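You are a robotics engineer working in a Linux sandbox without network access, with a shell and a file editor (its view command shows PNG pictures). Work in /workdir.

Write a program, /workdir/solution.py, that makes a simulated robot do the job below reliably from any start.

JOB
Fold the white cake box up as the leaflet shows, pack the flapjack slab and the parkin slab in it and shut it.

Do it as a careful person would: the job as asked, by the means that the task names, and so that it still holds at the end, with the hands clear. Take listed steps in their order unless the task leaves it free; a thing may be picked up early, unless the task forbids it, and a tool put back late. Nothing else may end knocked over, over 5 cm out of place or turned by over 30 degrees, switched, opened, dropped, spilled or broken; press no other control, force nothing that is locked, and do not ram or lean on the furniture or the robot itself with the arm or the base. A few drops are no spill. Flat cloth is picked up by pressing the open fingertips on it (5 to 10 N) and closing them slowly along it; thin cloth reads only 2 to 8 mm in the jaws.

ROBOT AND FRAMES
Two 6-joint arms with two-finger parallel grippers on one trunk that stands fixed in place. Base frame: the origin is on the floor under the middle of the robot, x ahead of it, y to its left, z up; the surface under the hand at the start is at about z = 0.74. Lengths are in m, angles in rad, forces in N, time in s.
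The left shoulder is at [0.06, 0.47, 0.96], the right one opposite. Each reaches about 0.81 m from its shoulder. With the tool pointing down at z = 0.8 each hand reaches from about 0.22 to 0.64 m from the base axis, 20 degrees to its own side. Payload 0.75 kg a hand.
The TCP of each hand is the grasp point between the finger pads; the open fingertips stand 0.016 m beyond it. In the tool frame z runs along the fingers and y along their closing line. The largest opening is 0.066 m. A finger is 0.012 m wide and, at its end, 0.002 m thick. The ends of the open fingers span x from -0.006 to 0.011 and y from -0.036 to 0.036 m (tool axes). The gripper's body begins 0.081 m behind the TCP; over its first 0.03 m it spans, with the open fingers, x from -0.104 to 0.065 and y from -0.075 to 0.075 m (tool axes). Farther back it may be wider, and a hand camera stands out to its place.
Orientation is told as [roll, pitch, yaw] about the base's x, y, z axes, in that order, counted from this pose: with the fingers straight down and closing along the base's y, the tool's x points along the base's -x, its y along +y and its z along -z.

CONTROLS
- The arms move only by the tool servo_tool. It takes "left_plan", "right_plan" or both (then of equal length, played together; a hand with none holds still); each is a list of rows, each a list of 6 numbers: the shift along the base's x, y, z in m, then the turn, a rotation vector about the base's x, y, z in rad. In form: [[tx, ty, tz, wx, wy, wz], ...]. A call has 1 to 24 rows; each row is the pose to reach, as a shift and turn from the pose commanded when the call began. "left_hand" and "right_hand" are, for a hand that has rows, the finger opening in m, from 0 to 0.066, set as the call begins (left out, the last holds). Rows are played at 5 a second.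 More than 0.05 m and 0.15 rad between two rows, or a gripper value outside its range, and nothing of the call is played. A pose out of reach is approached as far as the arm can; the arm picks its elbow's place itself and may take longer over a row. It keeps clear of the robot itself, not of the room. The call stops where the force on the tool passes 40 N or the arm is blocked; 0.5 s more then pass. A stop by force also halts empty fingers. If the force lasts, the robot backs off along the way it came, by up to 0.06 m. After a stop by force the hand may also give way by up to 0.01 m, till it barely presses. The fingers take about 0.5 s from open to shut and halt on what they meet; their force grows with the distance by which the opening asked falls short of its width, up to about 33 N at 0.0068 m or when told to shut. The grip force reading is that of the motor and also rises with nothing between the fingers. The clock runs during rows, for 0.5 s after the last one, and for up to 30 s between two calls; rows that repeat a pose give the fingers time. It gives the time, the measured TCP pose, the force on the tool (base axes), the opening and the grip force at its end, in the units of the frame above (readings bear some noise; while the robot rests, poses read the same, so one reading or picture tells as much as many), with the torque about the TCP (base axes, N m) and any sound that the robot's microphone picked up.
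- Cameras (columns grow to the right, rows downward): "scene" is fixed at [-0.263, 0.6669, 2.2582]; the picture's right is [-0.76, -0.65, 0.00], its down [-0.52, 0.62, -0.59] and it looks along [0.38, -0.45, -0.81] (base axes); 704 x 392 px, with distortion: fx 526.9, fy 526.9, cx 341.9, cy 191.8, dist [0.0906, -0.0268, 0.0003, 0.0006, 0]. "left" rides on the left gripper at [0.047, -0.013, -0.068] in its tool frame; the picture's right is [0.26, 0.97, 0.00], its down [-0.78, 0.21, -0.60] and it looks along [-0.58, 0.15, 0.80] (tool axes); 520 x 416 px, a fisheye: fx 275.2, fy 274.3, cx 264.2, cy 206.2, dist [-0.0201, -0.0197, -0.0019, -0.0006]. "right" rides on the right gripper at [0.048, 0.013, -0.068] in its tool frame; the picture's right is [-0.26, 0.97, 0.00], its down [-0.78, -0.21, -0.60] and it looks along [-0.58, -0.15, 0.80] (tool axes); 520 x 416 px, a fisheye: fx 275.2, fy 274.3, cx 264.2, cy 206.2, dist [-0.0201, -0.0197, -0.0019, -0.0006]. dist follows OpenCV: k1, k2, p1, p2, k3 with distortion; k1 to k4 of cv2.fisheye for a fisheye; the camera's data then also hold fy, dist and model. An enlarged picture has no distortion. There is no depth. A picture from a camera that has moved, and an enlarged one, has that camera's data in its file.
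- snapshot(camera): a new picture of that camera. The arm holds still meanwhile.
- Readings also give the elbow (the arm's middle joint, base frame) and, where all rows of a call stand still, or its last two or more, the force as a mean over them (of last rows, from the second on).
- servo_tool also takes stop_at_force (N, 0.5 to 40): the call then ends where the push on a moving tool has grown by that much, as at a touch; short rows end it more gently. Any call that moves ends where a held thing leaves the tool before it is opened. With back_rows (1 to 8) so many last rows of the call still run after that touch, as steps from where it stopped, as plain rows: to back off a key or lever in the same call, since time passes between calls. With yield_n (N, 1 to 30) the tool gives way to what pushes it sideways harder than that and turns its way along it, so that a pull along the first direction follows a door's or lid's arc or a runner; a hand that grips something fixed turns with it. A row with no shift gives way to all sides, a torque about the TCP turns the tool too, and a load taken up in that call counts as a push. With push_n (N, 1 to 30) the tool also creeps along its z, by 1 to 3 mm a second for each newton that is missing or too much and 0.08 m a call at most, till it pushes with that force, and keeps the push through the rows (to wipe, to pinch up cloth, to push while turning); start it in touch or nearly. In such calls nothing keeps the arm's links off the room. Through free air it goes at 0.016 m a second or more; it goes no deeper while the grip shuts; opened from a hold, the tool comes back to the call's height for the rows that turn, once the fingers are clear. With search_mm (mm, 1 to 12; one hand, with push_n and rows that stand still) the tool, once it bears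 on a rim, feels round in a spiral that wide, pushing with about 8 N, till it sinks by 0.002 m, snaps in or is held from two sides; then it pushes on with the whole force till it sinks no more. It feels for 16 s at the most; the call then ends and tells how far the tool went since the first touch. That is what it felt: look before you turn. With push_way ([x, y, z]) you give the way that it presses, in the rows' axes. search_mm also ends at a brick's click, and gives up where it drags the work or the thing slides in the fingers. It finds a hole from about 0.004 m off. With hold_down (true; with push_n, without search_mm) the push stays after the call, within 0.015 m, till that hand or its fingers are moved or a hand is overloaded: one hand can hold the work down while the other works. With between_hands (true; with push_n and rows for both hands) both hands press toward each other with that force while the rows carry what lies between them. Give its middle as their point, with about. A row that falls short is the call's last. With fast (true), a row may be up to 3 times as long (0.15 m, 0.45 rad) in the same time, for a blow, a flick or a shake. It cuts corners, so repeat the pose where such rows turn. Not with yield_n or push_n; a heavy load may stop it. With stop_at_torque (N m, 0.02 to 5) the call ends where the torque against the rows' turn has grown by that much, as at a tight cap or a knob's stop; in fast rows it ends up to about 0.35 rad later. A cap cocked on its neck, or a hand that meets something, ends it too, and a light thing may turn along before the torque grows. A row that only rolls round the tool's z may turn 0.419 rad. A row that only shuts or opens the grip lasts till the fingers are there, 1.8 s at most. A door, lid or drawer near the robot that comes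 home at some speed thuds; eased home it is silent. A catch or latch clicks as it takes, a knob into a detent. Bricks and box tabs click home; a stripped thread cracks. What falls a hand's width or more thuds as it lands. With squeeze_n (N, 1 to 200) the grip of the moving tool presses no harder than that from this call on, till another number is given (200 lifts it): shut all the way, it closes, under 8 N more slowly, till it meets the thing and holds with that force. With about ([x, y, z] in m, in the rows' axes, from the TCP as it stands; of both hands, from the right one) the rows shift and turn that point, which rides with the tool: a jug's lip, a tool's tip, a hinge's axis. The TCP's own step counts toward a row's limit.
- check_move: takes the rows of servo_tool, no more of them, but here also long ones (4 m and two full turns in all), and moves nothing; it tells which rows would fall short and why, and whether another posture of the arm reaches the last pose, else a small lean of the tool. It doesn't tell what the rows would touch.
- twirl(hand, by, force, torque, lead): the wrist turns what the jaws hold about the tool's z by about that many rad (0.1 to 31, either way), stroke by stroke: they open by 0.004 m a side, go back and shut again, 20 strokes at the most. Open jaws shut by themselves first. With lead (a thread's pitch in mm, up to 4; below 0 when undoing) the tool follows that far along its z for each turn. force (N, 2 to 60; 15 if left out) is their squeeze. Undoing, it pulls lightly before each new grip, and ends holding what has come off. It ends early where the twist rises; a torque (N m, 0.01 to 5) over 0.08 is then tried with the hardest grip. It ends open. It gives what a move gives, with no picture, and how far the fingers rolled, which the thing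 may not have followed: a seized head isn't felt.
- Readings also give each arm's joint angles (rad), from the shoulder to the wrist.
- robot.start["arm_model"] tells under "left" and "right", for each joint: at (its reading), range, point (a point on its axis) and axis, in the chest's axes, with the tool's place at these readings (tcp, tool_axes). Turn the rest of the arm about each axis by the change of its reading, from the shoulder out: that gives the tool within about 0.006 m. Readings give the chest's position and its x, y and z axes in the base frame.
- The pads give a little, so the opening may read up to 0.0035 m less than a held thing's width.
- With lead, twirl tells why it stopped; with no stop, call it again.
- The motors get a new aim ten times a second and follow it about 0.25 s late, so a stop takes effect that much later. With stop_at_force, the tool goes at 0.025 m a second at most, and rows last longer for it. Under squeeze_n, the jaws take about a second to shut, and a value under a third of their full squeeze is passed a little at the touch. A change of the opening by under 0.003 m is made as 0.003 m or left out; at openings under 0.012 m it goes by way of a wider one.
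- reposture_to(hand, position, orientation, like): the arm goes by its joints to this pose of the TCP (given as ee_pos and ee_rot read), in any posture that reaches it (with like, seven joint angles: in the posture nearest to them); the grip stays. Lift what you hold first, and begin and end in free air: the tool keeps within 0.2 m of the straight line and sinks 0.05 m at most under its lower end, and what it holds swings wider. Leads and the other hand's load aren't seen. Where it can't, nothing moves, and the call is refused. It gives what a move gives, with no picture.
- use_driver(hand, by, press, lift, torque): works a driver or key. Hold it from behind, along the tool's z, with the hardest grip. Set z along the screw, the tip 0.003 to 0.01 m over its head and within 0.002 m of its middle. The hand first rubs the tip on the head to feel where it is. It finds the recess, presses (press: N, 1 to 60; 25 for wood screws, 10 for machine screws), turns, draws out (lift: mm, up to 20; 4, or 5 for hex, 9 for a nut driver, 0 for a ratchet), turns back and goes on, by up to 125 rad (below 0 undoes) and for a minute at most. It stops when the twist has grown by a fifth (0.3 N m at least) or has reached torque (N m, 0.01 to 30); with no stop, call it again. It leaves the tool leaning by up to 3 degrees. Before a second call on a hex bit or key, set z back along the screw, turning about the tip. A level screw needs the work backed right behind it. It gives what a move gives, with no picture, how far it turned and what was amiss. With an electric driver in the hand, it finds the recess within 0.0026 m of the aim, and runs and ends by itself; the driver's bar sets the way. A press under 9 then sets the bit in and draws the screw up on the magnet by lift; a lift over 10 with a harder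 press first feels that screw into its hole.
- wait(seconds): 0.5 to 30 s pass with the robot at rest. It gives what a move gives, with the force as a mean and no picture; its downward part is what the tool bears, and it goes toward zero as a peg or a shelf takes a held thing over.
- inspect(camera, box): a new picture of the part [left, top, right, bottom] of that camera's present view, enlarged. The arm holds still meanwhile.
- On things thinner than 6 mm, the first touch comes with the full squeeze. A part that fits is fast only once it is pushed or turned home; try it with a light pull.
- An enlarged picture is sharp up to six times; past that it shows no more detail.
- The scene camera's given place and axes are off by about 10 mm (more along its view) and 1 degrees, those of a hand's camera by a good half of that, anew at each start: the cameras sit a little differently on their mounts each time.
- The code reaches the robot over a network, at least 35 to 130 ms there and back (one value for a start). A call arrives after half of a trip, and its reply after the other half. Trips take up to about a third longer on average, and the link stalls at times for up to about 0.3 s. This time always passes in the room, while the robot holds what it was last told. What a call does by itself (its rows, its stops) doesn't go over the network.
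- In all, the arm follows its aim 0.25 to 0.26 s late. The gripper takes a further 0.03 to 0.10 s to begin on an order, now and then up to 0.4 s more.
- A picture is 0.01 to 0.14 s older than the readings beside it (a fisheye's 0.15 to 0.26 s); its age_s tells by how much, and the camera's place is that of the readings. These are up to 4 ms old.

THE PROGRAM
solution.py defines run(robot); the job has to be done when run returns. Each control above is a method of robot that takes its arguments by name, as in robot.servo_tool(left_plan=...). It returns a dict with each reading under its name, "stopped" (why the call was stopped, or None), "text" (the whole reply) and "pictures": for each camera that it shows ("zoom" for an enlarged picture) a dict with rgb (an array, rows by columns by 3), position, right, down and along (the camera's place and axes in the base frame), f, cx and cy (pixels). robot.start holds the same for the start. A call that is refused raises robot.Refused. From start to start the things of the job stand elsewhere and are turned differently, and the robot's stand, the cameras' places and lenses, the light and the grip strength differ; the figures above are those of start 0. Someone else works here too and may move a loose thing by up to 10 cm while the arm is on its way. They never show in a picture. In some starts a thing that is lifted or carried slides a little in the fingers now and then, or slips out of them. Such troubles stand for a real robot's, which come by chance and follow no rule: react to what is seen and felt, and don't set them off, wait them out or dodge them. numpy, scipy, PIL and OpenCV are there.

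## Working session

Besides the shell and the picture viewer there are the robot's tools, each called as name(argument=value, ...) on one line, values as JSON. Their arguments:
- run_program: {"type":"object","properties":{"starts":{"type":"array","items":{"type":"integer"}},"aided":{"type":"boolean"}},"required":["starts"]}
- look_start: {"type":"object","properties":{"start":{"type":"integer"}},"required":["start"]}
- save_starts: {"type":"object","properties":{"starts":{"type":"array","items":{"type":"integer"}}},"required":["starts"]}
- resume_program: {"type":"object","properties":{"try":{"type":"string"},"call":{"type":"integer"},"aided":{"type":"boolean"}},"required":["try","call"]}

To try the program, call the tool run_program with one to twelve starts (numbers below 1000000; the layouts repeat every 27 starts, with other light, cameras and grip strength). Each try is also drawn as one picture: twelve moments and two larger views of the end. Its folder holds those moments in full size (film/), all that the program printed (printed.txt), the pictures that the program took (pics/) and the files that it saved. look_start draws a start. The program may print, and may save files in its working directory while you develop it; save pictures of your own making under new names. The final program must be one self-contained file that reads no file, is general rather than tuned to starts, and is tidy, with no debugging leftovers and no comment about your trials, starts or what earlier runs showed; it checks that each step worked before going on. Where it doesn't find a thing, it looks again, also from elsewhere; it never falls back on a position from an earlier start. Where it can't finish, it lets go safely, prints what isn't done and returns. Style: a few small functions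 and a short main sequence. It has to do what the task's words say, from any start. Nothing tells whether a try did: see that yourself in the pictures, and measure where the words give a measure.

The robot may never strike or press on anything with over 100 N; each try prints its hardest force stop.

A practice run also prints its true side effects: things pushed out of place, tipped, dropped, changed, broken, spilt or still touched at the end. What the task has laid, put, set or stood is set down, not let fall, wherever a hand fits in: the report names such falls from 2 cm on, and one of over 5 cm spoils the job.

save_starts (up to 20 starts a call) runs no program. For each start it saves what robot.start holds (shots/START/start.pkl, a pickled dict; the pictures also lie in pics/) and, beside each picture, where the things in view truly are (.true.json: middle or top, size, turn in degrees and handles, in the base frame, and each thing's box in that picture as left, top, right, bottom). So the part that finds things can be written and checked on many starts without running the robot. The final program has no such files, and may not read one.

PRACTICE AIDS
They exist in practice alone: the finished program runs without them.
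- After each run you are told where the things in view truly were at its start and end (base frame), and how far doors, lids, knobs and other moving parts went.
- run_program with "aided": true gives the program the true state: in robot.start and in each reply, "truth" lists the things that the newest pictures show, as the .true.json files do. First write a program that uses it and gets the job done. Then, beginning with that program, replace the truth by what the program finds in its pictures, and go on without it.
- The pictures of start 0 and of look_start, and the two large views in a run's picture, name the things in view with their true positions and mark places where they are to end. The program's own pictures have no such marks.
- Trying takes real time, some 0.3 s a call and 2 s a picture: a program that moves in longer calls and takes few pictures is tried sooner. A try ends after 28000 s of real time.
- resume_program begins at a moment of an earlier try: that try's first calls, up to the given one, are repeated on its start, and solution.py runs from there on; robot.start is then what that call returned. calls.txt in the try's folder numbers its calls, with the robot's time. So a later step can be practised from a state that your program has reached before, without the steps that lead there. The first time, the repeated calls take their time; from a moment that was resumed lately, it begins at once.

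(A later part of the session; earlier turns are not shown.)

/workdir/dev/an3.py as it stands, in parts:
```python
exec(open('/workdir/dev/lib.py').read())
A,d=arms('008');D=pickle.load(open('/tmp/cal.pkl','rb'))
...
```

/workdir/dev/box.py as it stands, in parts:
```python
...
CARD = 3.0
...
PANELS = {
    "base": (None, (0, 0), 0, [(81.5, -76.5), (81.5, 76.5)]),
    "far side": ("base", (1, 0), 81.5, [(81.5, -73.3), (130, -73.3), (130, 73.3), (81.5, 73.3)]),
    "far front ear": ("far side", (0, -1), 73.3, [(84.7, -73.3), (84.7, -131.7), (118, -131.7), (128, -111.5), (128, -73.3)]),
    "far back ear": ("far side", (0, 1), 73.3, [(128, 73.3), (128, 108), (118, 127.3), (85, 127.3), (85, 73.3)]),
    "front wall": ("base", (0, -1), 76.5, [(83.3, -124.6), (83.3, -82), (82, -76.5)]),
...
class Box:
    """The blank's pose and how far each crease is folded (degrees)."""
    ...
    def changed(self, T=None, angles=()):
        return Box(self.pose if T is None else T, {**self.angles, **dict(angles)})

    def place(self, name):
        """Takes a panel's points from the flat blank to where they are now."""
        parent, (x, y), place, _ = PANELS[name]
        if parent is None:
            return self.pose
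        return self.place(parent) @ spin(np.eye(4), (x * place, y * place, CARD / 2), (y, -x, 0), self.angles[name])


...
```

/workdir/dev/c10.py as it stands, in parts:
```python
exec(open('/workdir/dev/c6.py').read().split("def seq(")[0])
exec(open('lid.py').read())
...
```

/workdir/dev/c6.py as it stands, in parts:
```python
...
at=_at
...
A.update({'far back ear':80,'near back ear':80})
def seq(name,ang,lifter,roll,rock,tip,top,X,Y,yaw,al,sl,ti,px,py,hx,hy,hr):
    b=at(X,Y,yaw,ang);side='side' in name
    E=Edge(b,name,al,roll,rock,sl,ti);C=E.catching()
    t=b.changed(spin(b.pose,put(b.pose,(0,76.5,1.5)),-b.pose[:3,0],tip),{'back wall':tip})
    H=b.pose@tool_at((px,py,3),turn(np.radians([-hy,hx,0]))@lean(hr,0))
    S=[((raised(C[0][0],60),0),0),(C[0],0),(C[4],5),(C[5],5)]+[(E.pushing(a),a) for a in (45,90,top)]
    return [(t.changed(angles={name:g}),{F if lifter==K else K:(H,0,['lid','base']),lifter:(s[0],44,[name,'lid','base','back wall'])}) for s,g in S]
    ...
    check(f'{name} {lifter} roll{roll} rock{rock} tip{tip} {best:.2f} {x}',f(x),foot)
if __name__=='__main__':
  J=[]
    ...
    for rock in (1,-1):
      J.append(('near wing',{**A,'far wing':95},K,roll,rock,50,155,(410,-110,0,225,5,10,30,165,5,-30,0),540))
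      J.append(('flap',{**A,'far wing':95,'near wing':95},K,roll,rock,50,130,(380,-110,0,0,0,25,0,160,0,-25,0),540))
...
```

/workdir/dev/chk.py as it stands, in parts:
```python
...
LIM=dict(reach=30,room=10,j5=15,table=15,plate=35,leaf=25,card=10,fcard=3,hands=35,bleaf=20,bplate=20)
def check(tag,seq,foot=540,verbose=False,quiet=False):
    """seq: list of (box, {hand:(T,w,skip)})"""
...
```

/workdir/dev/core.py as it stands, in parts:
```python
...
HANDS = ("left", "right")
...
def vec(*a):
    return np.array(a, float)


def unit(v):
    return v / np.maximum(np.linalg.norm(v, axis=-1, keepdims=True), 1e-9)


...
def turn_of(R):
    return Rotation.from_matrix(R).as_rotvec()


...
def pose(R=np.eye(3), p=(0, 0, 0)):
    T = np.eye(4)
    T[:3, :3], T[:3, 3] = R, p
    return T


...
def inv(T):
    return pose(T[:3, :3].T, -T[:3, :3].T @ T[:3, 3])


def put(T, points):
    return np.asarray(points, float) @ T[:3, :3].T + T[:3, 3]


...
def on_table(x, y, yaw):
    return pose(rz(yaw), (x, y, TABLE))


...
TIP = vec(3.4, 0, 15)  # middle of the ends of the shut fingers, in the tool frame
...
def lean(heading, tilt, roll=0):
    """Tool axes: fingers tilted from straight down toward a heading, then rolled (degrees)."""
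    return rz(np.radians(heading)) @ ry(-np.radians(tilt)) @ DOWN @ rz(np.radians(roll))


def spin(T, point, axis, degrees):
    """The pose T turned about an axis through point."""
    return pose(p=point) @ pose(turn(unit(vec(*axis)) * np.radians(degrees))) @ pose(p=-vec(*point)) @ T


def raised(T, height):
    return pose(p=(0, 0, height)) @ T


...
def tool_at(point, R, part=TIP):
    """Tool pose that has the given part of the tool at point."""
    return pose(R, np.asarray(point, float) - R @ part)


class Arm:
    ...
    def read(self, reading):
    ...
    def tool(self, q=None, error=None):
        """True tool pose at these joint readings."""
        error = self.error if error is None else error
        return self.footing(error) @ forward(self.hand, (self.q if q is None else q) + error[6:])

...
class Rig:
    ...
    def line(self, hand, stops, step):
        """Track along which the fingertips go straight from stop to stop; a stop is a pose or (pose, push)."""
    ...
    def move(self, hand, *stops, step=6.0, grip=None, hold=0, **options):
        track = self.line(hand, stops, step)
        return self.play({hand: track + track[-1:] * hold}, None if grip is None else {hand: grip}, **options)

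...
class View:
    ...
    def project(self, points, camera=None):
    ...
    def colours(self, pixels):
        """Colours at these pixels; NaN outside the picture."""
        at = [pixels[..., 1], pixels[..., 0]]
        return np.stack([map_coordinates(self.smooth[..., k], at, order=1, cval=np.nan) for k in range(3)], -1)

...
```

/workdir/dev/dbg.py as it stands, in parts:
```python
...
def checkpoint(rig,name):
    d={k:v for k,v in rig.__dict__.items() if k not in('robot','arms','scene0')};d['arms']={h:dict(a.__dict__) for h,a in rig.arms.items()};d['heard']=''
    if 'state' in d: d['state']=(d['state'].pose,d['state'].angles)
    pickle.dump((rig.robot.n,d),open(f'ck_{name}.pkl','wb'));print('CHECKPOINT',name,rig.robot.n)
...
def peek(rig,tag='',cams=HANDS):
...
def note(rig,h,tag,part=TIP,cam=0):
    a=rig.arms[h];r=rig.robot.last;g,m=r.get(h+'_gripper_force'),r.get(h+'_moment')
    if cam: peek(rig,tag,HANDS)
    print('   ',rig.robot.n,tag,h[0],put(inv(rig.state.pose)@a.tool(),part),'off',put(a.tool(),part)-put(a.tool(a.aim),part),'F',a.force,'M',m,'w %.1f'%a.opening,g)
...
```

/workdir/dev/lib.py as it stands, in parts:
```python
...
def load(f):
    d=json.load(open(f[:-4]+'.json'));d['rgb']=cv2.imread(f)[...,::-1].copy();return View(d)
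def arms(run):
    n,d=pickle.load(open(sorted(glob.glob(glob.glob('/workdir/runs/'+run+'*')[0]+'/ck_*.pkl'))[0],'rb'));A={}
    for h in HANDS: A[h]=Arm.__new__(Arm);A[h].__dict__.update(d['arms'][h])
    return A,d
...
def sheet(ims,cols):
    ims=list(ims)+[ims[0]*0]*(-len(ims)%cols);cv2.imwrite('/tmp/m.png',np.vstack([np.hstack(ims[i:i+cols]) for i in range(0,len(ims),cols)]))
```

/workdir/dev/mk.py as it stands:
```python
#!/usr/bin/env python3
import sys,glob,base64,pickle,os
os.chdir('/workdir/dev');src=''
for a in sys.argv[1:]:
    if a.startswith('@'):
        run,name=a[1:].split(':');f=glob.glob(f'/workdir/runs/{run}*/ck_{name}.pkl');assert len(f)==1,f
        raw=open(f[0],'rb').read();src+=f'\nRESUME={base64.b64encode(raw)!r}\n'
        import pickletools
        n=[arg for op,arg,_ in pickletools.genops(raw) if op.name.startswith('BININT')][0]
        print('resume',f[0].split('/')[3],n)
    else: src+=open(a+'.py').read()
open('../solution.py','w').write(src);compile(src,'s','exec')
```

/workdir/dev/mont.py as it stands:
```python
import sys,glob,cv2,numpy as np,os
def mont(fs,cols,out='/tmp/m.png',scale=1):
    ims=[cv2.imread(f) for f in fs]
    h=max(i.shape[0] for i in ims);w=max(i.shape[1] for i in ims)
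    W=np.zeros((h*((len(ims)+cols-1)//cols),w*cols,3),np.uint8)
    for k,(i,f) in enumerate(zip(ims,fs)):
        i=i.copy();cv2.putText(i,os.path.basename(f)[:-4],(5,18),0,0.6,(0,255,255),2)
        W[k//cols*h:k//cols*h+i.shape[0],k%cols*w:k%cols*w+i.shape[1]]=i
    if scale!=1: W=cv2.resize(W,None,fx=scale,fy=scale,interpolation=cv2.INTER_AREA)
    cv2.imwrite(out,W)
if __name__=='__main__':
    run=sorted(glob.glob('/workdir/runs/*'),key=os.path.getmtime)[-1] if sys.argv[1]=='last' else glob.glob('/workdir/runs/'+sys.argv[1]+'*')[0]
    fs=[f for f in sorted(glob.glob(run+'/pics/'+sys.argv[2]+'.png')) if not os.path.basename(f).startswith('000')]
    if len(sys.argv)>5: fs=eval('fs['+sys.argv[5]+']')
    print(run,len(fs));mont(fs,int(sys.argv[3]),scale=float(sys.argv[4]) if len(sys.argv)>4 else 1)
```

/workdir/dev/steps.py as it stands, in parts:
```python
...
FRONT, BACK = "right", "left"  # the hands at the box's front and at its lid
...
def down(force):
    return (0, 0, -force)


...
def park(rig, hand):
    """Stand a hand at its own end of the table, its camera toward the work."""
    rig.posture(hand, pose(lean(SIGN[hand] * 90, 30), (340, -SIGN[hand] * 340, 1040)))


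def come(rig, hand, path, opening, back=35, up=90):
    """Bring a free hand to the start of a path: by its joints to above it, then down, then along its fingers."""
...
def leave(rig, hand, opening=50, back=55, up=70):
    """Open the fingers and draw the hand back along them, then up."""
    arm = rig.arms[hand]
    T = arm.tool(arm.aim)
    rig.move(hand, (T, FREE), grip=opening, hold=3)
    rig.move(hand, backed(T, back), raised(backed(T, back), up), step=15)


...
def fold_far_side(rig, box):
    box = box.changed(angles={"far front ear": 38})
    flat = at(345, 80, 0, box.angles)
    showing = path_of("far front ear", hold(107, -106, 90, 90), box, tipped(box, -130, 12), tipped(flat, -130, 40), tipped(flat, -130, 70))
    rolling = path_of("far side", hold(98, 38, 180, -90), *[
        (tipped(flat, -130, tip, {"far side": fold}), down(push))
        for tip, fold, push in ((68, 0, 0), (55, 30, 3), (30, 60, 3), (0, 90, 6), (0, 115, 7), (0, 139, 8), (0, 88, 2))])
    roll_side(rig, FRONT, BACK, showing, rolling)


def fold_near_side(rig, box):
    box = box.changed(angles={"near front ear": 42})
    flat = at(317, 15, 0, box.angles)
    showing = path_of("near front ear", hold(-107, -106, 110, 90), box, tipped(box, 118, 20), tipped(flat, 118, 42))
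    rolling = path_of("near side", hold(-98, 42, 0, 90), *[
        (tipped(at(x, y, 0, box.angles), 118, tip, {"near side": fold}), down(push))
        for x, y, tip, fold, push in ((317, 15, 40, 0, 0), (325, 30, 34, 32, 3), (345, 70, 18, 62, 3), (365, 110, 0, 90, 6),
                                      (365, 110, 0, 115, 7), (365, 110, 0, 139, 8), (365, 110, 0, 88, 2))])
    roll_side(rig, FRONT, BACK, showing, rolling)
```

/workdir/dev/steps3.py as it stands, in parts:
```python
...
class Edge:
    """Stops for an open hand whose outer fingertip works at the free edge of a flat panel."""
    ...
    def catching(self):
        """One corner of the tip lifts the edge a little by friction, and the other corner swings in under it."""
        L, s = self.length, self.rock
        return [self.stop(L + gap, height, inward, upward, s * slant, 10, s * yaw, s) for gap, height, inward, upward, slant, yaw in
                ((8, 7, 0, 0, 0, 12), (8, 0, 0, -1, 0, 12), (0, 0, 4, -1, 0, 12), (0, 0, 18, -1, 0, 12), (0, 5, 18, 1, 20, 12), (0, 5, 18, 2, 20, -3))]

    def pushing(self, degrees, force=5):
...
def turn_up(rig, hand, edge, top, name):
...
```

resume_program(try="049_start11", call=584, aided=true)

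```text
start 11: the program ran to its end; ended at 1008 s after 38 calls; force stops 0; side effects: none; picture: runs/050_start11/film.png
truly, at the start (base frame, m): white cake box middle [0.336, 0.004, 0.741], turned 1.0 degrees; flapjack slab middle [0.413, -0.319, 0.75], turned -60.0 degrees; white cake box inside top [0.336, 0.006, 0.743], turned 1.0 degrees; parkin slab middle [0.545, 0.309, 0.75], turned 88.0 degrees; white cake box back wall middle [0.333, 0.105, 0.741], turned to -0.0 degrees (shut 90.0, open 0.0); white cake box lid middle [0.331, 0.2, 0.741], turned to 0.0 degrees (shut 90.0, open 0.0); white cake box left back ear middle [0.228, 0.102, 0.741], turned to 0.0 degrees (shut 90.0, open 0.0); white cake box right back ear middle [0.439, 0.107, 0.741], turned to 0.0 degrees (shut 90.0, open 0.0); white cake box left lid wing middle [0.236, 0.201, 0.741], turned to 0.0 degrees (shut 90.0, open 0.0); white cake box right lid wing middle [0.427, 0.206, 0.741], turned to 0.0 degrees (shut 90.0, open 0.0); white cake box lid flap middle [0.329, 0.291, 0.741], turned to 0.0 degrees (shut 90.0, open 0.0); white cake box left side middle [0.23, 0.002, 0.741], turned to -0.0 degrees (shut 90.0, open 0.0); white cake box right side middle [0.441, 0.007, 0.741], turned to -0.0 degrees (shut 90.0, open 0.0); white cake box left front ear middle [0.232, -0.101, 0.741], turned to -0.0 degrees (shut 90.0, open 0.0); white cake box front wall middle [0.338, -0.097, 0.741], turned to -0.0 degrees (shut 90.0, open 0.0); white cake box wall top middle [0.338, -0.124, 0.741], turned to -0.0 degrees (shut 90.0, open 0.0)
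truly, at the end (base frame, m): white cake box wall top middle [0.336, -0.094, 0.79], turned to 88.4 degrees (shut 90.0, open 0.0); white cake box front wall middle [0.336, -0.097, 0.766], turned to 89.4 degrees (shut 90.0, open 0.0); white cake box lid flap middle [0.336, -0.085, 0.77], turned to 86.9 degrees (shut 90.0, open 0.0); white cake box back wall middle [0.335, 0.058, 0.766], turned to 87.3 degrees (shut 90.0, open 0.0); white cake box left back ear middle [0.28, 0.053, 0.766], turned to 89.4 degrees (shut 90.0, open 0.0); white cake box lid middle [0.335, -0.013, 0.789], turned to 92.7 degrees (shut 90.0, open 0.0); white cake box left lid wing middle [0.258, -0.016, 0.771], turned to 89.5 degrees (shut 90.0, open 0.0); white cake box right side middle [0.417, -0.02, 0.766], turned to 89.6 degrees (shut 90.0, open 0.0); white cake box left side middle [0.254, -0.021, 0.766], turned to 89.6 degrees (shut 90.0, open 0.0)
truly, parts that move: white cake box back wall turns from 90 (shut) to 0 (open) degrees: -0 at the start, -0 to 90.7 on the way, 87.3 at the end; white cake box lid turns from 90 (shut) to 0 (open) degrees: 0 at the start, -0.5 to 93.3 on the way, 92.7 at the end; white cake box left back ear turns from 90 (shut) to 0 (open) degrees: 0 at the start, 0 to 93.1 on the way, 89.4 at the end; white cake box right back ear turns from 90 (shut) to 0 (open) degrees: 0 at the start, 0 to 90 on the way, 90 at the end; white cake box left lid wing turns from 90 (shut) to 0 (open) degrees: 0 at the start, 0 to 89.5 on the way, 89.5 at the end; white cake box right lid wing turns from 90 (shut) to 0 (open) degrees: 0 at the start, 0 to 87.9 on the way, 87.9 at the end; white cake box lid flap turns from 90 (shut) to 0 (open) degrees: 0 at the start, 0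 to 100.4 on the way, 86.9 at the end; white cake box left side turns from 90 (shut) to 0 (open) degrees: -0 at the start, -0 to 89.6 on the way, 89.6 at the end
588 60 | lid=61 | [334.4 -18.6   0. ] [0.  0.  0.3]
    588 60 l [-2.4  0.6 92.4] off [-2.4  0.3 -3.5] F [ 0.3 -1.5  3.8] M [0.01, 0.05, -0.05] w 0.0 0.0
591 tilt 33 | flap=83 | [334.6 -18.7   0. ] [0.  0.  0.2]
    591 tilt 33 r [ -0.2 -73.1  43.4] off [-0.1 -1.3  0.7] F [-3.3 -3.7  4. ] M [0.07, 0.01, 0.02] w 11.4 12.2
594 tilt 24 | flap=93 | [334.9 -19.2   0. ] [0. 0. 0.]
    594 tilt 24 r [ -0.2 -73.1  44.2] off [-0.  -0.6  0.8] F [-3.3 -4.3  7.5] M [0.04, 0.02, -0.05] w 10.2 15.9
597 66 | lid=67 flap=99 | [334.9 -19.1   0. ] [0. 0. 0.]
    597 66 l [-1.7 -2.4 83. ] off [-1.2  1.1 -4.8] F [-2.8  5.7  5.5] M [-0.01, 0.01, 0.04] w 0.0 0.0
600 72 | lid=74 flap=100 | [334.9 -19.2   0. ] [0. 0. 0.]
    600 72 l [-1.9 -3.8 73. ] off [-1.4  3.1 -6.3] F [-2.3  4.6  6.2] M [-0.02, 0.05, -0.08] w 0.0 0.1
603 78 | back=89 lid=86 flap=97 | [334.9 -19.2   0. ] [0. 0. 0.]
    603 78 l [-2.2 -4.5 59.1] off [ -1.7   4.9 -11.4] F [-2.2  4.6  3.7] M [0.0, 0.07, -0.02] w 0.0 0.1
606 83 | back=88 lid=92 flap=88 | [334.9 -19.2   0. ] [0. 0. 0.]
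    606 83 l [-2.2 -5.3 52. ] off [ -1.8   5.4 -11.1] F [-2.   3.   3.9] M [0.02, 0.08, -0.03] w 0.0 0.1
    606 horn r [ -0.1 -73.1  44.3] off [ 0.1 -0.5  0.9] F [-2.7 -4.5  7.1] M None w 10.2 None
CHECKPOINT l83 606
610 out | lid=93 flap=86 | [334.8 -18.3   0. ] [0.  0.  0.1]
    610 out l [-2.3 -6.2 50.7] off [ -1.9   5.4 -12.4] F [-0.4  2.1  2.6] M [0.01, 0.02, -0.01] w 0.0 0.1
613 home | back=91 lid=92 flap=88 Lb=93 | [335.  -18.8   0. ] [0.  0.  0.1]
    613 home l [-2.1 -8.8 47.4] off [-1.5  3.2 -5. ] F [-4.9  8.2 17.5] M [-0.1, -0.22, 0.13] w 0.0 0.0
618 off | back=87 flap=87 | [335.6 -20.1   0. ] [0.  0.  0.3]
622 shut | R=90 Rf=90? Rb=90? front=89 top=88 inner=91 back=87 lid=93 Rw=88? flap=87 L=90 Lf=90? Lb=89 Lw=90 | [335.5 -20.1   0. ] [0.  0.  0.4]
```

```bash
cd /workdir/dev; ls ../shots/0 ../shots/0/pics 2>/dev/null; python3 - <<'E'
import json,glob,pickle,numpy as np
for s in range(27):
    D={}
    for f in glob.glob(f'/workdir/shots/{s}/**/*.true.json',recursive=True):
        d=json.load(open(f));d=d if isinstance(d,list) else d.get('things',d)
        for t in d: D[t['name']]=t
    if s==0: print(D.keys());print(D.get('box leaflet'))
    st=pickle.load(open(f'/workdir/shots/{s}/start.pkl','rb'))
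    g=lambda n:'%4d %4d %4d'%(D[n]['centre'][0]*1000,D[n]['centre'][1]*1000,D[n].get('yaw',0)) if n in D and 'centre' in D[n] else '   -    -    -'
    print('%2d'%s,'box',g('white cake box'),'| leaf',g('box leaflet'),'| flap',g('flapjack slab'),'| park',g('parkin slab'),'| cam',np.round(st['pictures']['scene']['position'],1),int(st['pictures']['scene']['f']),[n for n in D if not n.startswith(('white','box','flap','park','goal'))])
E
```

```text
../shots/0:
pics
start.pkl

../shots/0/pics:
000_left.json
000_left.png
000_left.true.json
000_right.json
000_right.png
000_right.true.json
000_scene.json
000_scene.png
000_scene.true.json
dict_keys(['white cake box', 'flapjack slab', 'white cake box inside', 'parkin slab', 'white cake box left lid wing', 'white cake box lid', 'white cake box left back ear', 'white cake box back wall', 'white cake box lid flap', 'white cake box right front ear', 'white cake box right lid wing', 'white cake box front wall', 'white cake box left side', 'white cake box wall top', 'white cake box right side', 'white cake box inner wall'])
None
 0 box  319 -126  -31 | leaf    -    -    - | flap  408 -459  -51 | park  585  229   87 | cam [-0.3  0.7  2.3] 526 []
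 1 box  400   31   39 | leaf    -    -    - | flap  385 -275 -132 | park  304  388  114 | cam [-0.   0.1  1.7] 398 []
 2 box  392   70 -165 | leaf    -    -    - | flap  275 -322 -161 | park  467  364 -141 | cam [-0.2  1.   1.5] 526 []
 3 box  423  -49    0 | leaf    -    -    - | flap  517 -402   89 | park  362  371   60 | cam [0.1 0.4 1.7] 343 []
 4 box  396 -109   -5 | leaf    -    -    - | flap  517 -426 -117 | park  305  370 -129 | cam [0.1 1.4 1.8] 526 []
 5 box  473  -15   -8 | leaf    -    -    - | flap  458 -288 -129 | park  383  352   42 | cam [ 0.4 -0.5  1.6] 362 []
 6 box  384  -69    0 | leaf    -    -    - | flap  555 -346   44 | park  569  322   42 | cam [0.5 0.7 1.5] 384 []
 7 box  326  155 -158 | leaf    -    -    - | flap  391 -247 -146 | park  587  352  -70 | cam [-0.1  0.4  1.6] 453 []
 8 box  478  -98   23 | leaf    -    -    - | flap  482 -334  161 | park  546  363   58 | cam [-0.   1.   1.5] 526 []
 9 box  450 -102   23 | leaf    -    -    - | flap  342 -338    3 | park  540  326  -47 | cam [0.1 0.7 1.4] 526 []
10 box  354  -33  -32 | leaf    -    -    - | flap  295 -283  -45 | park  297  386  -76 | cam [-0.2  0.6  1.9] 526 []
11 box  336    4    1 | leaf    -    -    - | flap  413 -319  -60 | park  545  309   88 | cam [0.2 0.7 1.4] 409 []
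12 box  405  -85   42 | leaf    -    -    - | flap  329 -375  -51 | park  498  231  -92 | cam [0.2 0.1 1.7] 489 []
13 box  496  -27    5 | leaf    -    -    - | flap  422 -357 -164 | park  362  371   34 | cam [-0.4  1.2  1.8] 526 []
14 box  431   36  108 | leaf    -    -    - | flap  528 -381  112 | park  440  287 -109 | cam [-0.6  0.9  1.9] 526 []
15 box  435  -28  126 | leaf    -    -    - | flap  340 -464   83 | park  453  281   63 | cam [ 0.2 -0.6  1.6] 340 []
16 box  400  -34 -164 | leaf    -    -    - | flap  337 -443  -12 | park  362  338   63 | cam [-0.3  0.3  1.5] 526 []
17 box  289  -17   -8 | leaf    -    -    - | flap  438 -259 -165 | park  489  399   82 | cam [ 0.1 -0.   1.8] 380 []
18 box  441 -113   65 | leaf    -    -    - | flap  500 -369  -59 | park  355  343   -2 | cam [-0.   0.3  1.6] 369 []
19 box  347  102   23 | leaf    -    -    - | flap  358 -249  -88 | park  522  364  152 | cam [-0.4  0.9  2.1] 526 []
20 box  470  -97   19 | leaf    -    -    - | flap  564 -347  -44 | park  467  346  -61 | cam [-0.5  0.8  2. ] 526 []
21 box  382   65  130 | leaf    -    -    - | flap  510 -345   52 | park  407  456   51 | cam [0.4 0.8 1.6] 343 []
22 box  392  -32   16 | leaf    -    -    - | flap  414 -342  114 | park  504  331 -102 | cam [0.2 0.6 1.5] 414 []
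23 box  316  -16  -27 | leaf    -    -    - | flap  494 -253   76 | park  251  413 -105 | cam [-0.  -0.4  1.6] 526 []
24 box  426   35    5 | leaf    -    -    - | flap  443 -399   51 | park  551  352  132 | cam [0.3 0.5 1.6] 340 []
25 box  317   57 -160 | leaf    -    -    - | flap  496 -326  169 | park  431  324    2 | cam [-0.3  0.5  1.4] 526 []
26 box  353    7  170 | leaf    -    -    - | flap  550 -246 -137 | park  320  476  157 | cam [-0.7  1.4  2.3] 526 []
```

```bash
cd /workdir/dev; cat > o2.py <<'E'
exec(open('/workdir/dev/lib.py').read())
ims=[]
xs=np.arange(820,100,-4.);ys=np.arange(600,-600,-4.)
G=np.stack([*np.meshgrid(xs,ys,indexing='ij'),np.full((len(xs),len(ys)),742.)],-1)
for s in range(27):
    v=load(f'/workdir/shots/{s}/pics/000_scene.png');im=np.nan_to_num(v.colours(v.project(G))).astype(np.uint8)[...,::-1].copy()
    for x in (300,500,700): cv2.line(im,(0,(820-x)//4),(6,(820-x)//4),(0,255,255),1);cv2.line(im,(294,(820-x)//4),(300,(820-x)//4),(0,255,255),1)
    cv2.putText(im,str(s),(8,16),0,.55,(0,255,255),2);ims.append(im)
sheet(ims,6)
E
python3 o2.py
```

```text
(no output)
```

View /tmp/m.png

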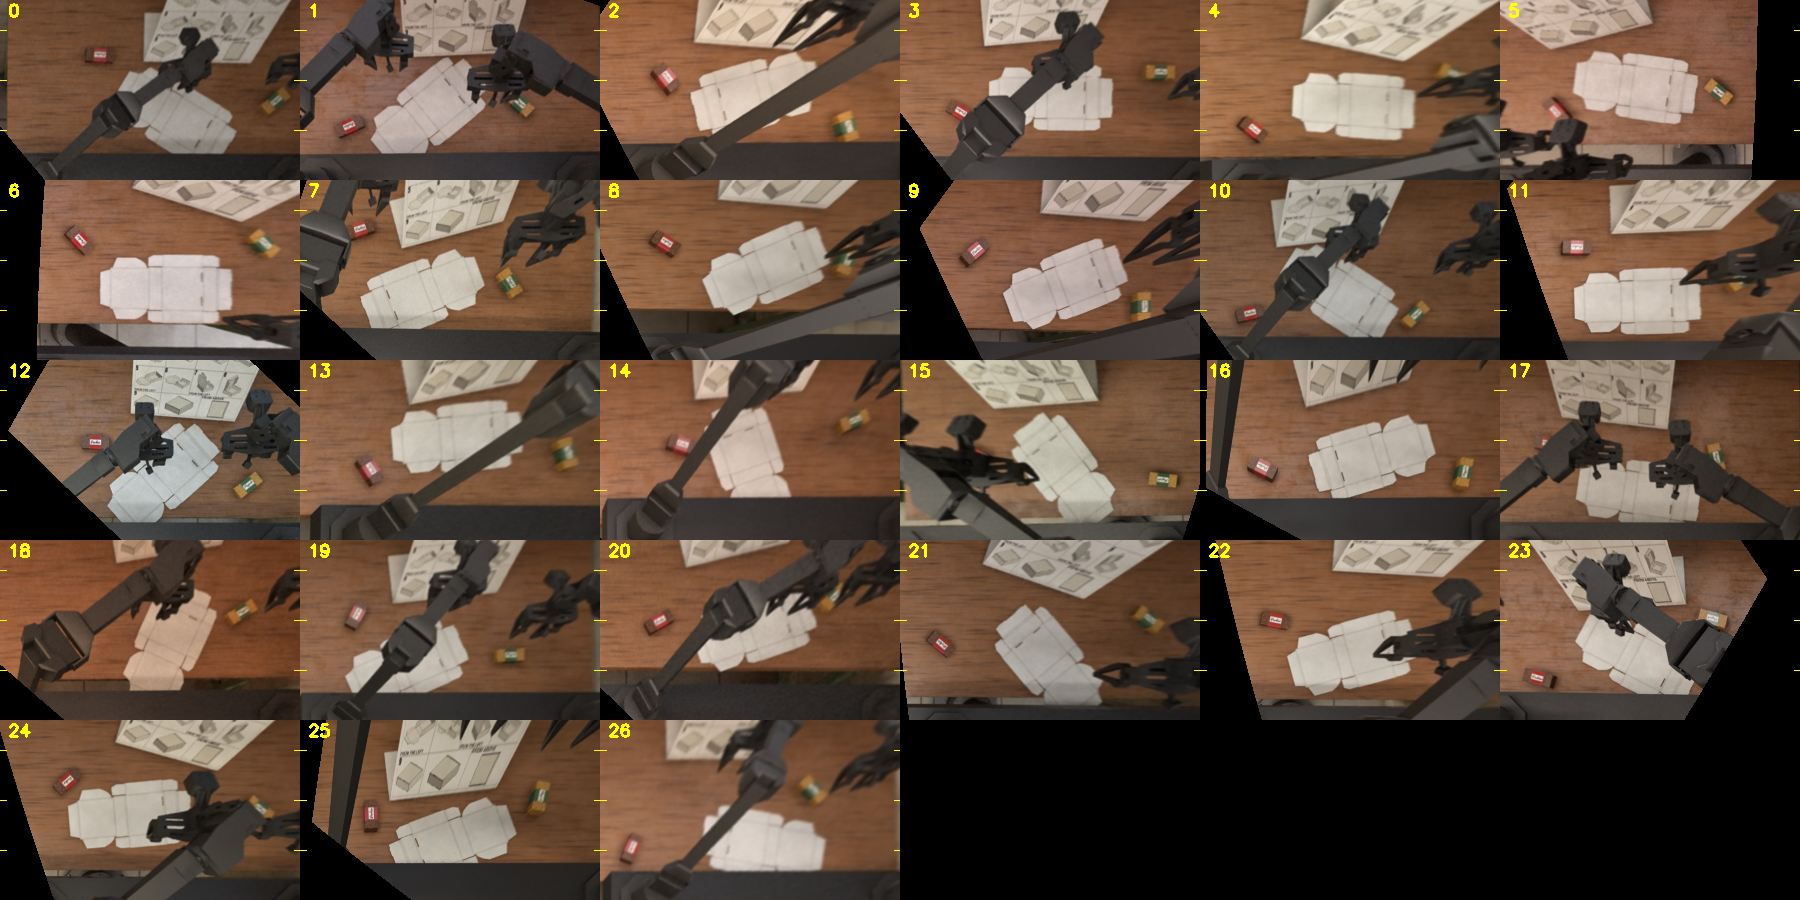

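```bash
cd /workdir/dev; cat > c11.py <<'E'
exec(open('/workdir/dev/c6.py').read().split("def seq(")[0])
LIM.update(bleaf=12,bplate=15)
def seq(name,ang,roll,rock,hroll,tip,top,X,Y,yaw,al,sl,ti,px,py,hh,ht):
    b=at(X,Y,yaw,ang)
    E=Edge(b,name,al,roll,rock,sl,ti);C=E.catching()
    t=b.changed(spin(b.pose,put(b.pose,(0,76.5,1.5)),-b.pose[:3,0],tip),{'back wall':tip})
    H=b.pose@tool_at((px,py,4),lean(hh,ht,hroll))
    S=[((raised(C[0][0],50),0),0),(C[0],0),(C[4],5),(C[5],5)]+[(E.pushing(a),a) for a in (45,90,top)]
    return [(t.changed(angles={name:g}),{F:(H,44,['lid','base']),K:(s[0],44,[name,'lid','base','back wall'])}) for s,g in S]
def job(a):
    name,ang,roll,rock,hroll,tip,top,x0,foot=a
    side='side' in name;wing='wing' in name
    lo=np.array([315,-200,-20,-50 if side else 185 if wing else -40,-35,5,-40,-50 if side else 145,45,0]);hi=np.array([440,100,20,50 if side else 232 if wing else 40,35,30,40,55 if side else 245,135,42])
    f=lambda x:seq(name,ang,roll,rock,hroll,tip,top,*x)
    def score(x):
        off=abs(x[3]-x[7 if side or wing else 6]);hx=put(at(*x[:3]).pose,(x[6],x[7],0))[0]
        return min(check('',f(x),foot,quiet=True),2.0)-0.003*max(off-30,0)-0.02*max(305-hx,0)
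    rng=np.random.default_rng(1);sd=np.array([15,25,6,12,10,6,12,15,15,8.]);x=np.array(x0,float);best=score(x);n=260
    for i in range(n):
        y=np.clip(x+sd*rng.normal(size=10)*(rng.random(10)<.4)*(1-.7*i/n),lo,hi);v=score(y)
        if v>best: x,best=y,v
    check(f'{name} roll{roll} rock{rock} hroll{hroll} {best:.2f} {x}',f(x),foot)
if __name__=='__main__':
  J=[]
  for hroll in (0,180):
    J.append(('far side',{},-90,-1,hroll,0,150,(325,67,12,30,-30,17,-20,-30,90,33),535))
    J.append(('near side',{'far side':85},-90,1,hroll,0,150,(415,20,5,10,15,25,25,-45,90,33),535))
    J.append(('far wing',A,-90,-1,hroll,45,160,(329,-85,5,232,-23,21,-15,162,90,27),535))
    J.append(('near wing',{**A,'far wing':90},-90,1,hroll,45,160,(425,-165,2,231,17,22,20,170,90,27),535))
    J.append(('flap',{**A,'far wing':90,'near wing':90},90,1,hroll,45,145,(371,-142,0,0,5,30,0,150,90,22),535))
  with Pool(2) as p: p.map(job,J,1)
E
time OMP_NUM_THREADS=1 python3 -u c11.py
```

```text
near side roll-90 rock1 hroll0 0.81 [422.  10.   6.   1.  22.  17.  13. -38. 101.  41.] Rroom=15@0j2 Rleaf=35@0 Lj5=24@6 Lplate=35@2 hands=39@6 bleaf=14@0
far side roll-90 rock-1 hroll0 1.56 [315.  71.  20.  26. -35.  30. -15. -50.  89.  37.] 
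far wing roll-90 rock-1 hroll0 1.36 [351. -90.   4. 232. -35.   9. -29. 168.  89.  34.] 
near wing roll-90 rock1 hroll0 0.81 [ 440. -184.    4.  214.   16.   29.   32.  168.   81.   34.] Rcard=14@0far side Lj5=18@4 Lplate=43@4 hands=35@6 bleaf=17@0
flap roll90 rock1 hroll0 1.06 [ 315. -154.   -1.   -1.   30.   30.   -3.  150.  124.   32.] Rcard=15@0base Rfcard=5@0back wall hands=39@6
far side roll-90 rock-1 hroll180 1.57 [317.  67.  20.  30. -35.  29. -11. -49.  87.  30.] 
near side roll-90 rock1 hroll180 0.82 [422.  38.   6. -11.  17.  26.  17. -50.  95.  35.] Rroom=15@0j2 Rleaf=38@0 Lj5=21@4 Lplate=36@2 hands=40@6 bleaf=14@0
far wing roll-90 rock-1 hroll180 0.97 [ 326. -101.   -0.  232.  -35.   14.  -21.  167.  111.   17.] Rreach=44@0 Rroom=15@0j2 Rcard=14@0inner wall hands=42@6
near wing roll-90 rock1 hroll180 0.81 [ 426. -194.    2.  216.   15.   24.   24.  169.   93.   17.] Rreach=44@0 Rroom=15@0j2 Rcard=12@0inner wall Lj5=18@4 Lplate=48@2 hands=35@1
flap roll90 rock1 hroll180 0.75 [ 399. -173.    7.   -2.    5.   30.   21.  153.   62.    8.] Rroom=13@0j6 Rcard=13@0wall top hands=27@6
real	1m28.120s
user	2m53.425s
sys	0m0.134s
```

```bash
cd /workdir/dev; cat > drag.py <<'E'


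def pressing(ground, spot, heading=90, tilt=35):
    """Tool pose with both open fingertips on the flat card."""
    R = lean(heading, tilt)
    return ground @ tool_at((*spot, CARD), R, min((vec(x, 0, 15) for x in (-1.5, 8.3)), key=lambda c: (R @ c)[2]))


def drag(rig, hand, T, goal):
    """Press on the card at T and slide it until the hand is at goal; gives the card's move."""
    arm = rig.arms[hand]
    come(rig, hand, [raised(T, 8), goal], 44, back=0, up=60)
    rig.move(hand, T, (T, down(14)), step=4, hold=1)
    start = arm.tool();note(rig,hand,'pressed',TIP,1)
    way = unit(put(goal, TIP) - put(T, TIP))
    rig.move(hand, (T, way * 6 + down(14)), goal, step=9, hold=3);note(rig,hand,'dragged',TIP,1)
    end = pose(goal[:3, :3], goal[:3, 3] + (arm.tool()[:3, 3] - goal[:3, 3]) * (1, 1, 0))
    rig.move(hand, (end, down(27)), step=8, hold=2);note(rig,hand,'held',TIP,1)
    print('   by hand', (arm.tool() @ inv(start) @ rig.before)[:3,3], np.degrees(turn_of((arm.tool() @ inv(start) @ rig.before)[:3,:3])))


def fold_flat_panel(rig, box, name, place, spot, lifter, top):
    ground = box.place(PANELS[name][0]);rig.before=ground
    g = on_table(place[0], place[1], np.radians(place[2]))
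    drag(rig, FRONT, pressing(ground, spot), pressing(g, spot))
    box = rig.state
    edge = Edge(box, name, *lifter)
    turn_up(rig, BACK, edge, top, name)
    leave(rig, BACK, edge.OPENING, 40, 50)
    park(rig, BACK)
    leave(rig, FRONT, 44, 30, 80)
    park(rig, FRONT)
E
cat > e29.py <<'E'
@guarded
def run(rig):
    for h in HANDS: rig.arms[h].error=np.array(CAL[h][0]);rig.arms[h].mount=np.array(CAL[h][1])
    rig.state=Box(on_table(336,4,np.radians(1)))
    park(rig,BACK);park(rig,FRONT);box=peek(rig,'start')
    fold_flat_panel(rig,box,'far side',(320,70,18),(-15,-48),(26,-90,-1,-33,25),147);box=peek(rig,'far');checkpoint(rig,'far')
    fold_flat_panel(rig,box,'near side',(420,15,6),(13,-42),(5,-90,1,22,20),147);box=peek(rig,'near');checkpoint(rig,'near')
E
./mk.py core see box track steps steps2 steps3 slab dbg drag cal11 @008:cal e29
```

```text
resume 008_start11 36
```

resume_program(try="008_start11", call=36, aided=true)

```text
start 11: the program ran to its end; ended at 212 s after 103 calls; force stops 0; side effects: none; picture: runs/051_start11/film.png
truly, at the start (base frame, m): white cake box middle [0.336, 0.004, 0.741], turned 1.0 degrees; flapjack slab middle [0.413, -0.319, 0.75], turned -60.0 degrees; white cake box inside top [0.336, 0.006, 0.743], turned 1.0 degrees; parkin slab middle [0.545, 0.309, 0.75], turned 88.0 degrees; white cake box back wall middle [0.333, 0.105, 0.741], turned to -0.0 degrees (shut 90.0, open 0.0); white cake box lid middle [0.331, 0.2, 0.741], turned to 0.0 degrees (shut 90.0, open 0.0); white cake box left back ear middle [0.228, 0.102, 0.741], turned to 0.0 degrees (shut 90.0, open 0.0); white cake box right back ear middle [0.439, 0.107, 0.741], turned to 0.0 degrees (shut 90.0, open 0.0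); white cake box left lid wing middle [0.236, 0.201, 0.741], turned to 0.0 degrees (shut 90.0, open 0.0); white cake box right lid wing middle [0.427, 0.206, 0.741], turned to 0.0 degrees (shut 90.0, open 0.0); white cake box lid flap middle [0.329, 0.291, 0.741], turned to 0.0 degrees (shut 90.0, open 0.0); white cake box left side middle [0.23, 0.002, 0.741], turned to -0.0 degrees (shut 90.0, open 0.0); white cake box right side middle [0.441, 0.007, 0.741], turned to -0.0 degrees (shut 90.0, open 0.0); white cake box left front ear middle [0.232, -0.101, 0.741], turned to -0.0 degrees (shut 90.0, open 0.0); white cake box front wall middle [0.338, -0.097, 0.741], turned to -0.0 degrees (shut 90.0, open 0.0); white cake box wall top middle [0.338, -0.124, 0.741], turned to -0.0 degrees (shut 90.0, open 0.0)
truly, at the end (base frame, m): white cake box middle [0.426, 0.021, 0.742], turned 0.0 degrees; flapjack slab middle [0.413, -0.319, 0.75], turned -60.0 degrees; white cake box inside top [0.426, 0.023, 0.743], turned 0.0 degrees; parkin slab middle [0.558, 0.309, 0.75], turned 101.0 degrees; white cake box lid flap middle [0.423, 0.309, 0.742], turned to 0.0 degrees (shut 90.0, open 0.0); white cake box left lid wing middle [0.329, 0.22, 0.742], turned to 0.0 degrees (shut 90.0, open 0.0); white cake box lid middle [0.424, 0.218, 0.741], turned to 0.0 degrees (shut 90.0, open 0.0); white cake box left back ear middle [0.331, 0.121, 0.762], turned to 0.1 degrees (shut 90.0, open 0.0); white cake box right lid wing middle [0.519, 0.221, 0.742], turned to 0.0 degrees (shut 90.0, open 0.0); white cake box inner wall middle [0.427, -0.134, 0.742], turned to -0.0 degrees (shut 90.0, open 0.0); white cake box back wall middle [0.425, 0.122, 0.742], turned to -0.0 degrees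 (shut 90.0, open 0.0); white cake box left front ear middle [0.332, -0.082, 0.762], turned to 0.0 degrees (shut 90.0, open 0.0); white cake box wall top middle [0.427, -0.107, 0.742], turned to -0.0 degrees (shut 90.0, open 0.0); white cake box right back ear middle [0.51, 0.122, 0.765], turned to -0.9 degrees (shut 90.0, open 0.0); white cake box front wall middle [0.427, -0.079, 0.742], turned to 0.0 degrees (shut 90.0, open 0.0); white cake box right front ear middle [0.512, -0.08, 0.765], turned to -0.8 degrees (shut 90.0, open 0.0)
truly, parts that move: white cake box back wall turns from 90 (shut) to 0 (open) degrees: -0 at the start, -0 to -0 on the way, -0 at the end; white cake box lid turns from 90 (shut) to 0 (open) degrees: 0 at the start, 0 to 0 on the way, 0 at the end; white cake box left back ear turns from 90 (shut) to 0 (open) degrees: 0 at the start, 0 to 0.1 on the way, 0.1 at the end; white cake box right back ear turns from 90 (shut) to 0 (open) degrees: 0 at the start, -13.6 to 0 on the way, -0.9 at the end; white cake box left lid wing turns from 90 (shut) to 0 (open) degrees: 0 at the start, 0 to 0 on the way, 0 at the end; white cake box right lid wing turns from 90 (shut) to 0 (open) degrees: 0 at the start, 0 to 0 on the way, 0 at the end; white cake box lid flap turns from 90 (shut) to 0 (open) degrees: 0 at the start, 0 to 0 on the way, 0 at the end; white cake box left side turns from 90 (shut) to 0 (open) degrees: -0 at the start, -0 to 102.8 on the way, 57.6 at the end
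9.4 16.4] M [-0.16, 0.13, 0.02] w 44.2 0.0
54 held |  | [336.3  63.    0. ] [0.  0.  7.4]
    54 held r [-14.3 -41.5   5.4] off [-0.1  0.3 -0.4] F [-0.2  0.8 24.4] M [0.02, 0.36, -0.15] w 43.9 0.1
   by hand [327.4  67.2 739.8] [-0.3 -0.5 18.4]
    60 0 0.1 tip [137.8  25.2   0.7] off [-0.1 -0.8  0.7] F [-1.7  2.3  4.1]
    62 1 0.1 tip [129.7  25.7   0.4] off [-0.2 -0.3  0.4] F [ 9.6 -5.  -1.4]
    64 2 0.3 tip [125.1  28.2   1.1] off [-5.2  1.6  1.1] F [14.2  1.  -1.8]
    66 3 4.8 tip [124.4  29.1   4.6] off [-6.   2.4 -0.4] F [14.   0.1 -3.2]
    68 4 4.7 tip [124.4  29.6   4.3] off [-6.   2.9 -0.7] F [14.5  0.2 -2. ]
    70 5 9.0 tip [124.   26.4   7.2] off [-7.   8.7 -4.6] F [ 1.1  9.7 -0.1]
    72 6 27.2 tip [119.9  22.7  20.9] off [-6.2  5.1 -2.4] F [-0.7  8.5  0.4]
    74 7 40.6 tip [114.6  20.5  30.7] off [-3.5  3.1 -2.6] F [10.5 -1.2 -7. ]
    76 top 135.8 tip [37.7 22.7 35.9] off [2.5 1.2 2.9] F [1.9 1.2 8.7]
    80 held 141.0 tip [36.8 22.  32.9] off [ 1.7  0.3 -0. ] F [ 1.4  4.8 11.7]
89 far | R=83 | [333.3  63.7   0. ] [0.  0.  8.9]
CHECKPOINT far 89
97 pressed |  | [333.4  63.7   0. ] [0.  0.  8.8]
    97 pressed r [ 13.4 -37.8   5.5] off [ 0.4  0.2 -0.3] F [-3.7 -2.7 14.9] M [0.07, 0.18, -0.09] w 44.0 0.2
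100 dragged |  | [400.3  25.6   0. ] [ 0.   0.  10.7]
    100 dragged r [ 19.7 -43.4   5. ] off [-9.2  8.1 -0.8] F [-6.9  1.8 14.6] M [-0.01, 0.21, -0.08] w 44.3 0.5
103 held |  | [400.3  25.5   0. ] [ 0.   0.  10.7]
    103 held r [ 19.6 -44.1   5.1] off [-0.1 -1.  -0.7] F [ 4.3  4.5 19.3] M [0.0, 0.38, -0.03] w 43.9 0.0
   by hand [410.4  22.  738.9] [-0.8 -0.4  6.1]
    110 0 0.0 tip [-138.1    4.9    0.7] off [-0.1 -0.1  0.7] F [ 1.7 -1.6  6.1]
    112 1 0.0 tip [-132.5    5.     0.8] off [-2.4 -0.5  0.8] F [-4.8  3.   1.1]
    114 2 0.1 tip [-121.6    6.7    1. ] off [7.9 3.2 1. ] F [-11.3   3.6   2.3]
    116 3 4.8 tip [-121.5    6.9    4.5] off [ 8.   3.5 -0.5] F [-2.8 -6.7 -4.7]
    118 4 6.8 tip [-121.5    6.9    6.2] off [8.  3.4 1.2] F [-7.   1.5 -3. ]
    120 5 10.9 tip [-119.3    4.1    9.4] off [ 8.7 10.1 -2.4] F [-7.7  6.3 -5. ]
    122 6 25.0 tip [-116.     2.5   20.6] off [ 7.8  8.2 -2.8] F [-2.8 -4.9 -7. ]
    124 7 33.2 tip [-114.1    0.9   28.4] off [ 2.4  5.6 -5. ] F [-3.2  0.7 -8. ]
    126 top 70.1 tip [-58.6  -4.1  25.2] off [-23.5  -9.1  -5.3] F [-9.7  3.6  4. ]
    130 held 102.8 tip [-31.1   2.2  29.2] off [ 2.3  2.2 -1.3] F [-7.4 -0.2 -3.6]
139 near |  | [427.3  21.3   3.5] [-0.4  4.4  0.6]
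CHECKPOINT near 139
```

```bash
cd /workdir/dev; head -8 ../runs/051*/printed.txt | cut -c1-170; python3 mont.py 051 '*left' 4 0.75 -8:
```

```text
41 start |  | [335.6   4.    0. ] [0.  0.  1.3]
48 pressed |  | [335.5   4.1   0. ] [0.  0.  1.3]
    48 pressed r [-14.7 -44.9   5.4] off [ 0.2 -0.8 -0.4] F [-4.1 -6.1 18.1] M [-0.05, 0.15, -0.04] w 44.2 0.2
51 dragged |  | [336.3  63.    0. ] [0.  0.  7.4]
    51 dragged r [-14.2 -41.8   5.3] off [ 8.4 -3.9 -0.5] F [-1.2 -9.4 16.4] M [-0.16, 0.13, 0.02] w 44.2 0.0
54 held |  | [336.3  63.    0. ] [0.  0.  7.4]
    54 held r [-14.3 -41.5   5.4] off [-0.1  0.3 -0.4] F [-0.2  0.8 24.4] M [0.02, 0.36, -0.15] w 43.9 0.1
   by hand [327.4  67.2 739.8] [-0.3 -0.5 18.4]
/workdir/runs/051_start11 8
```

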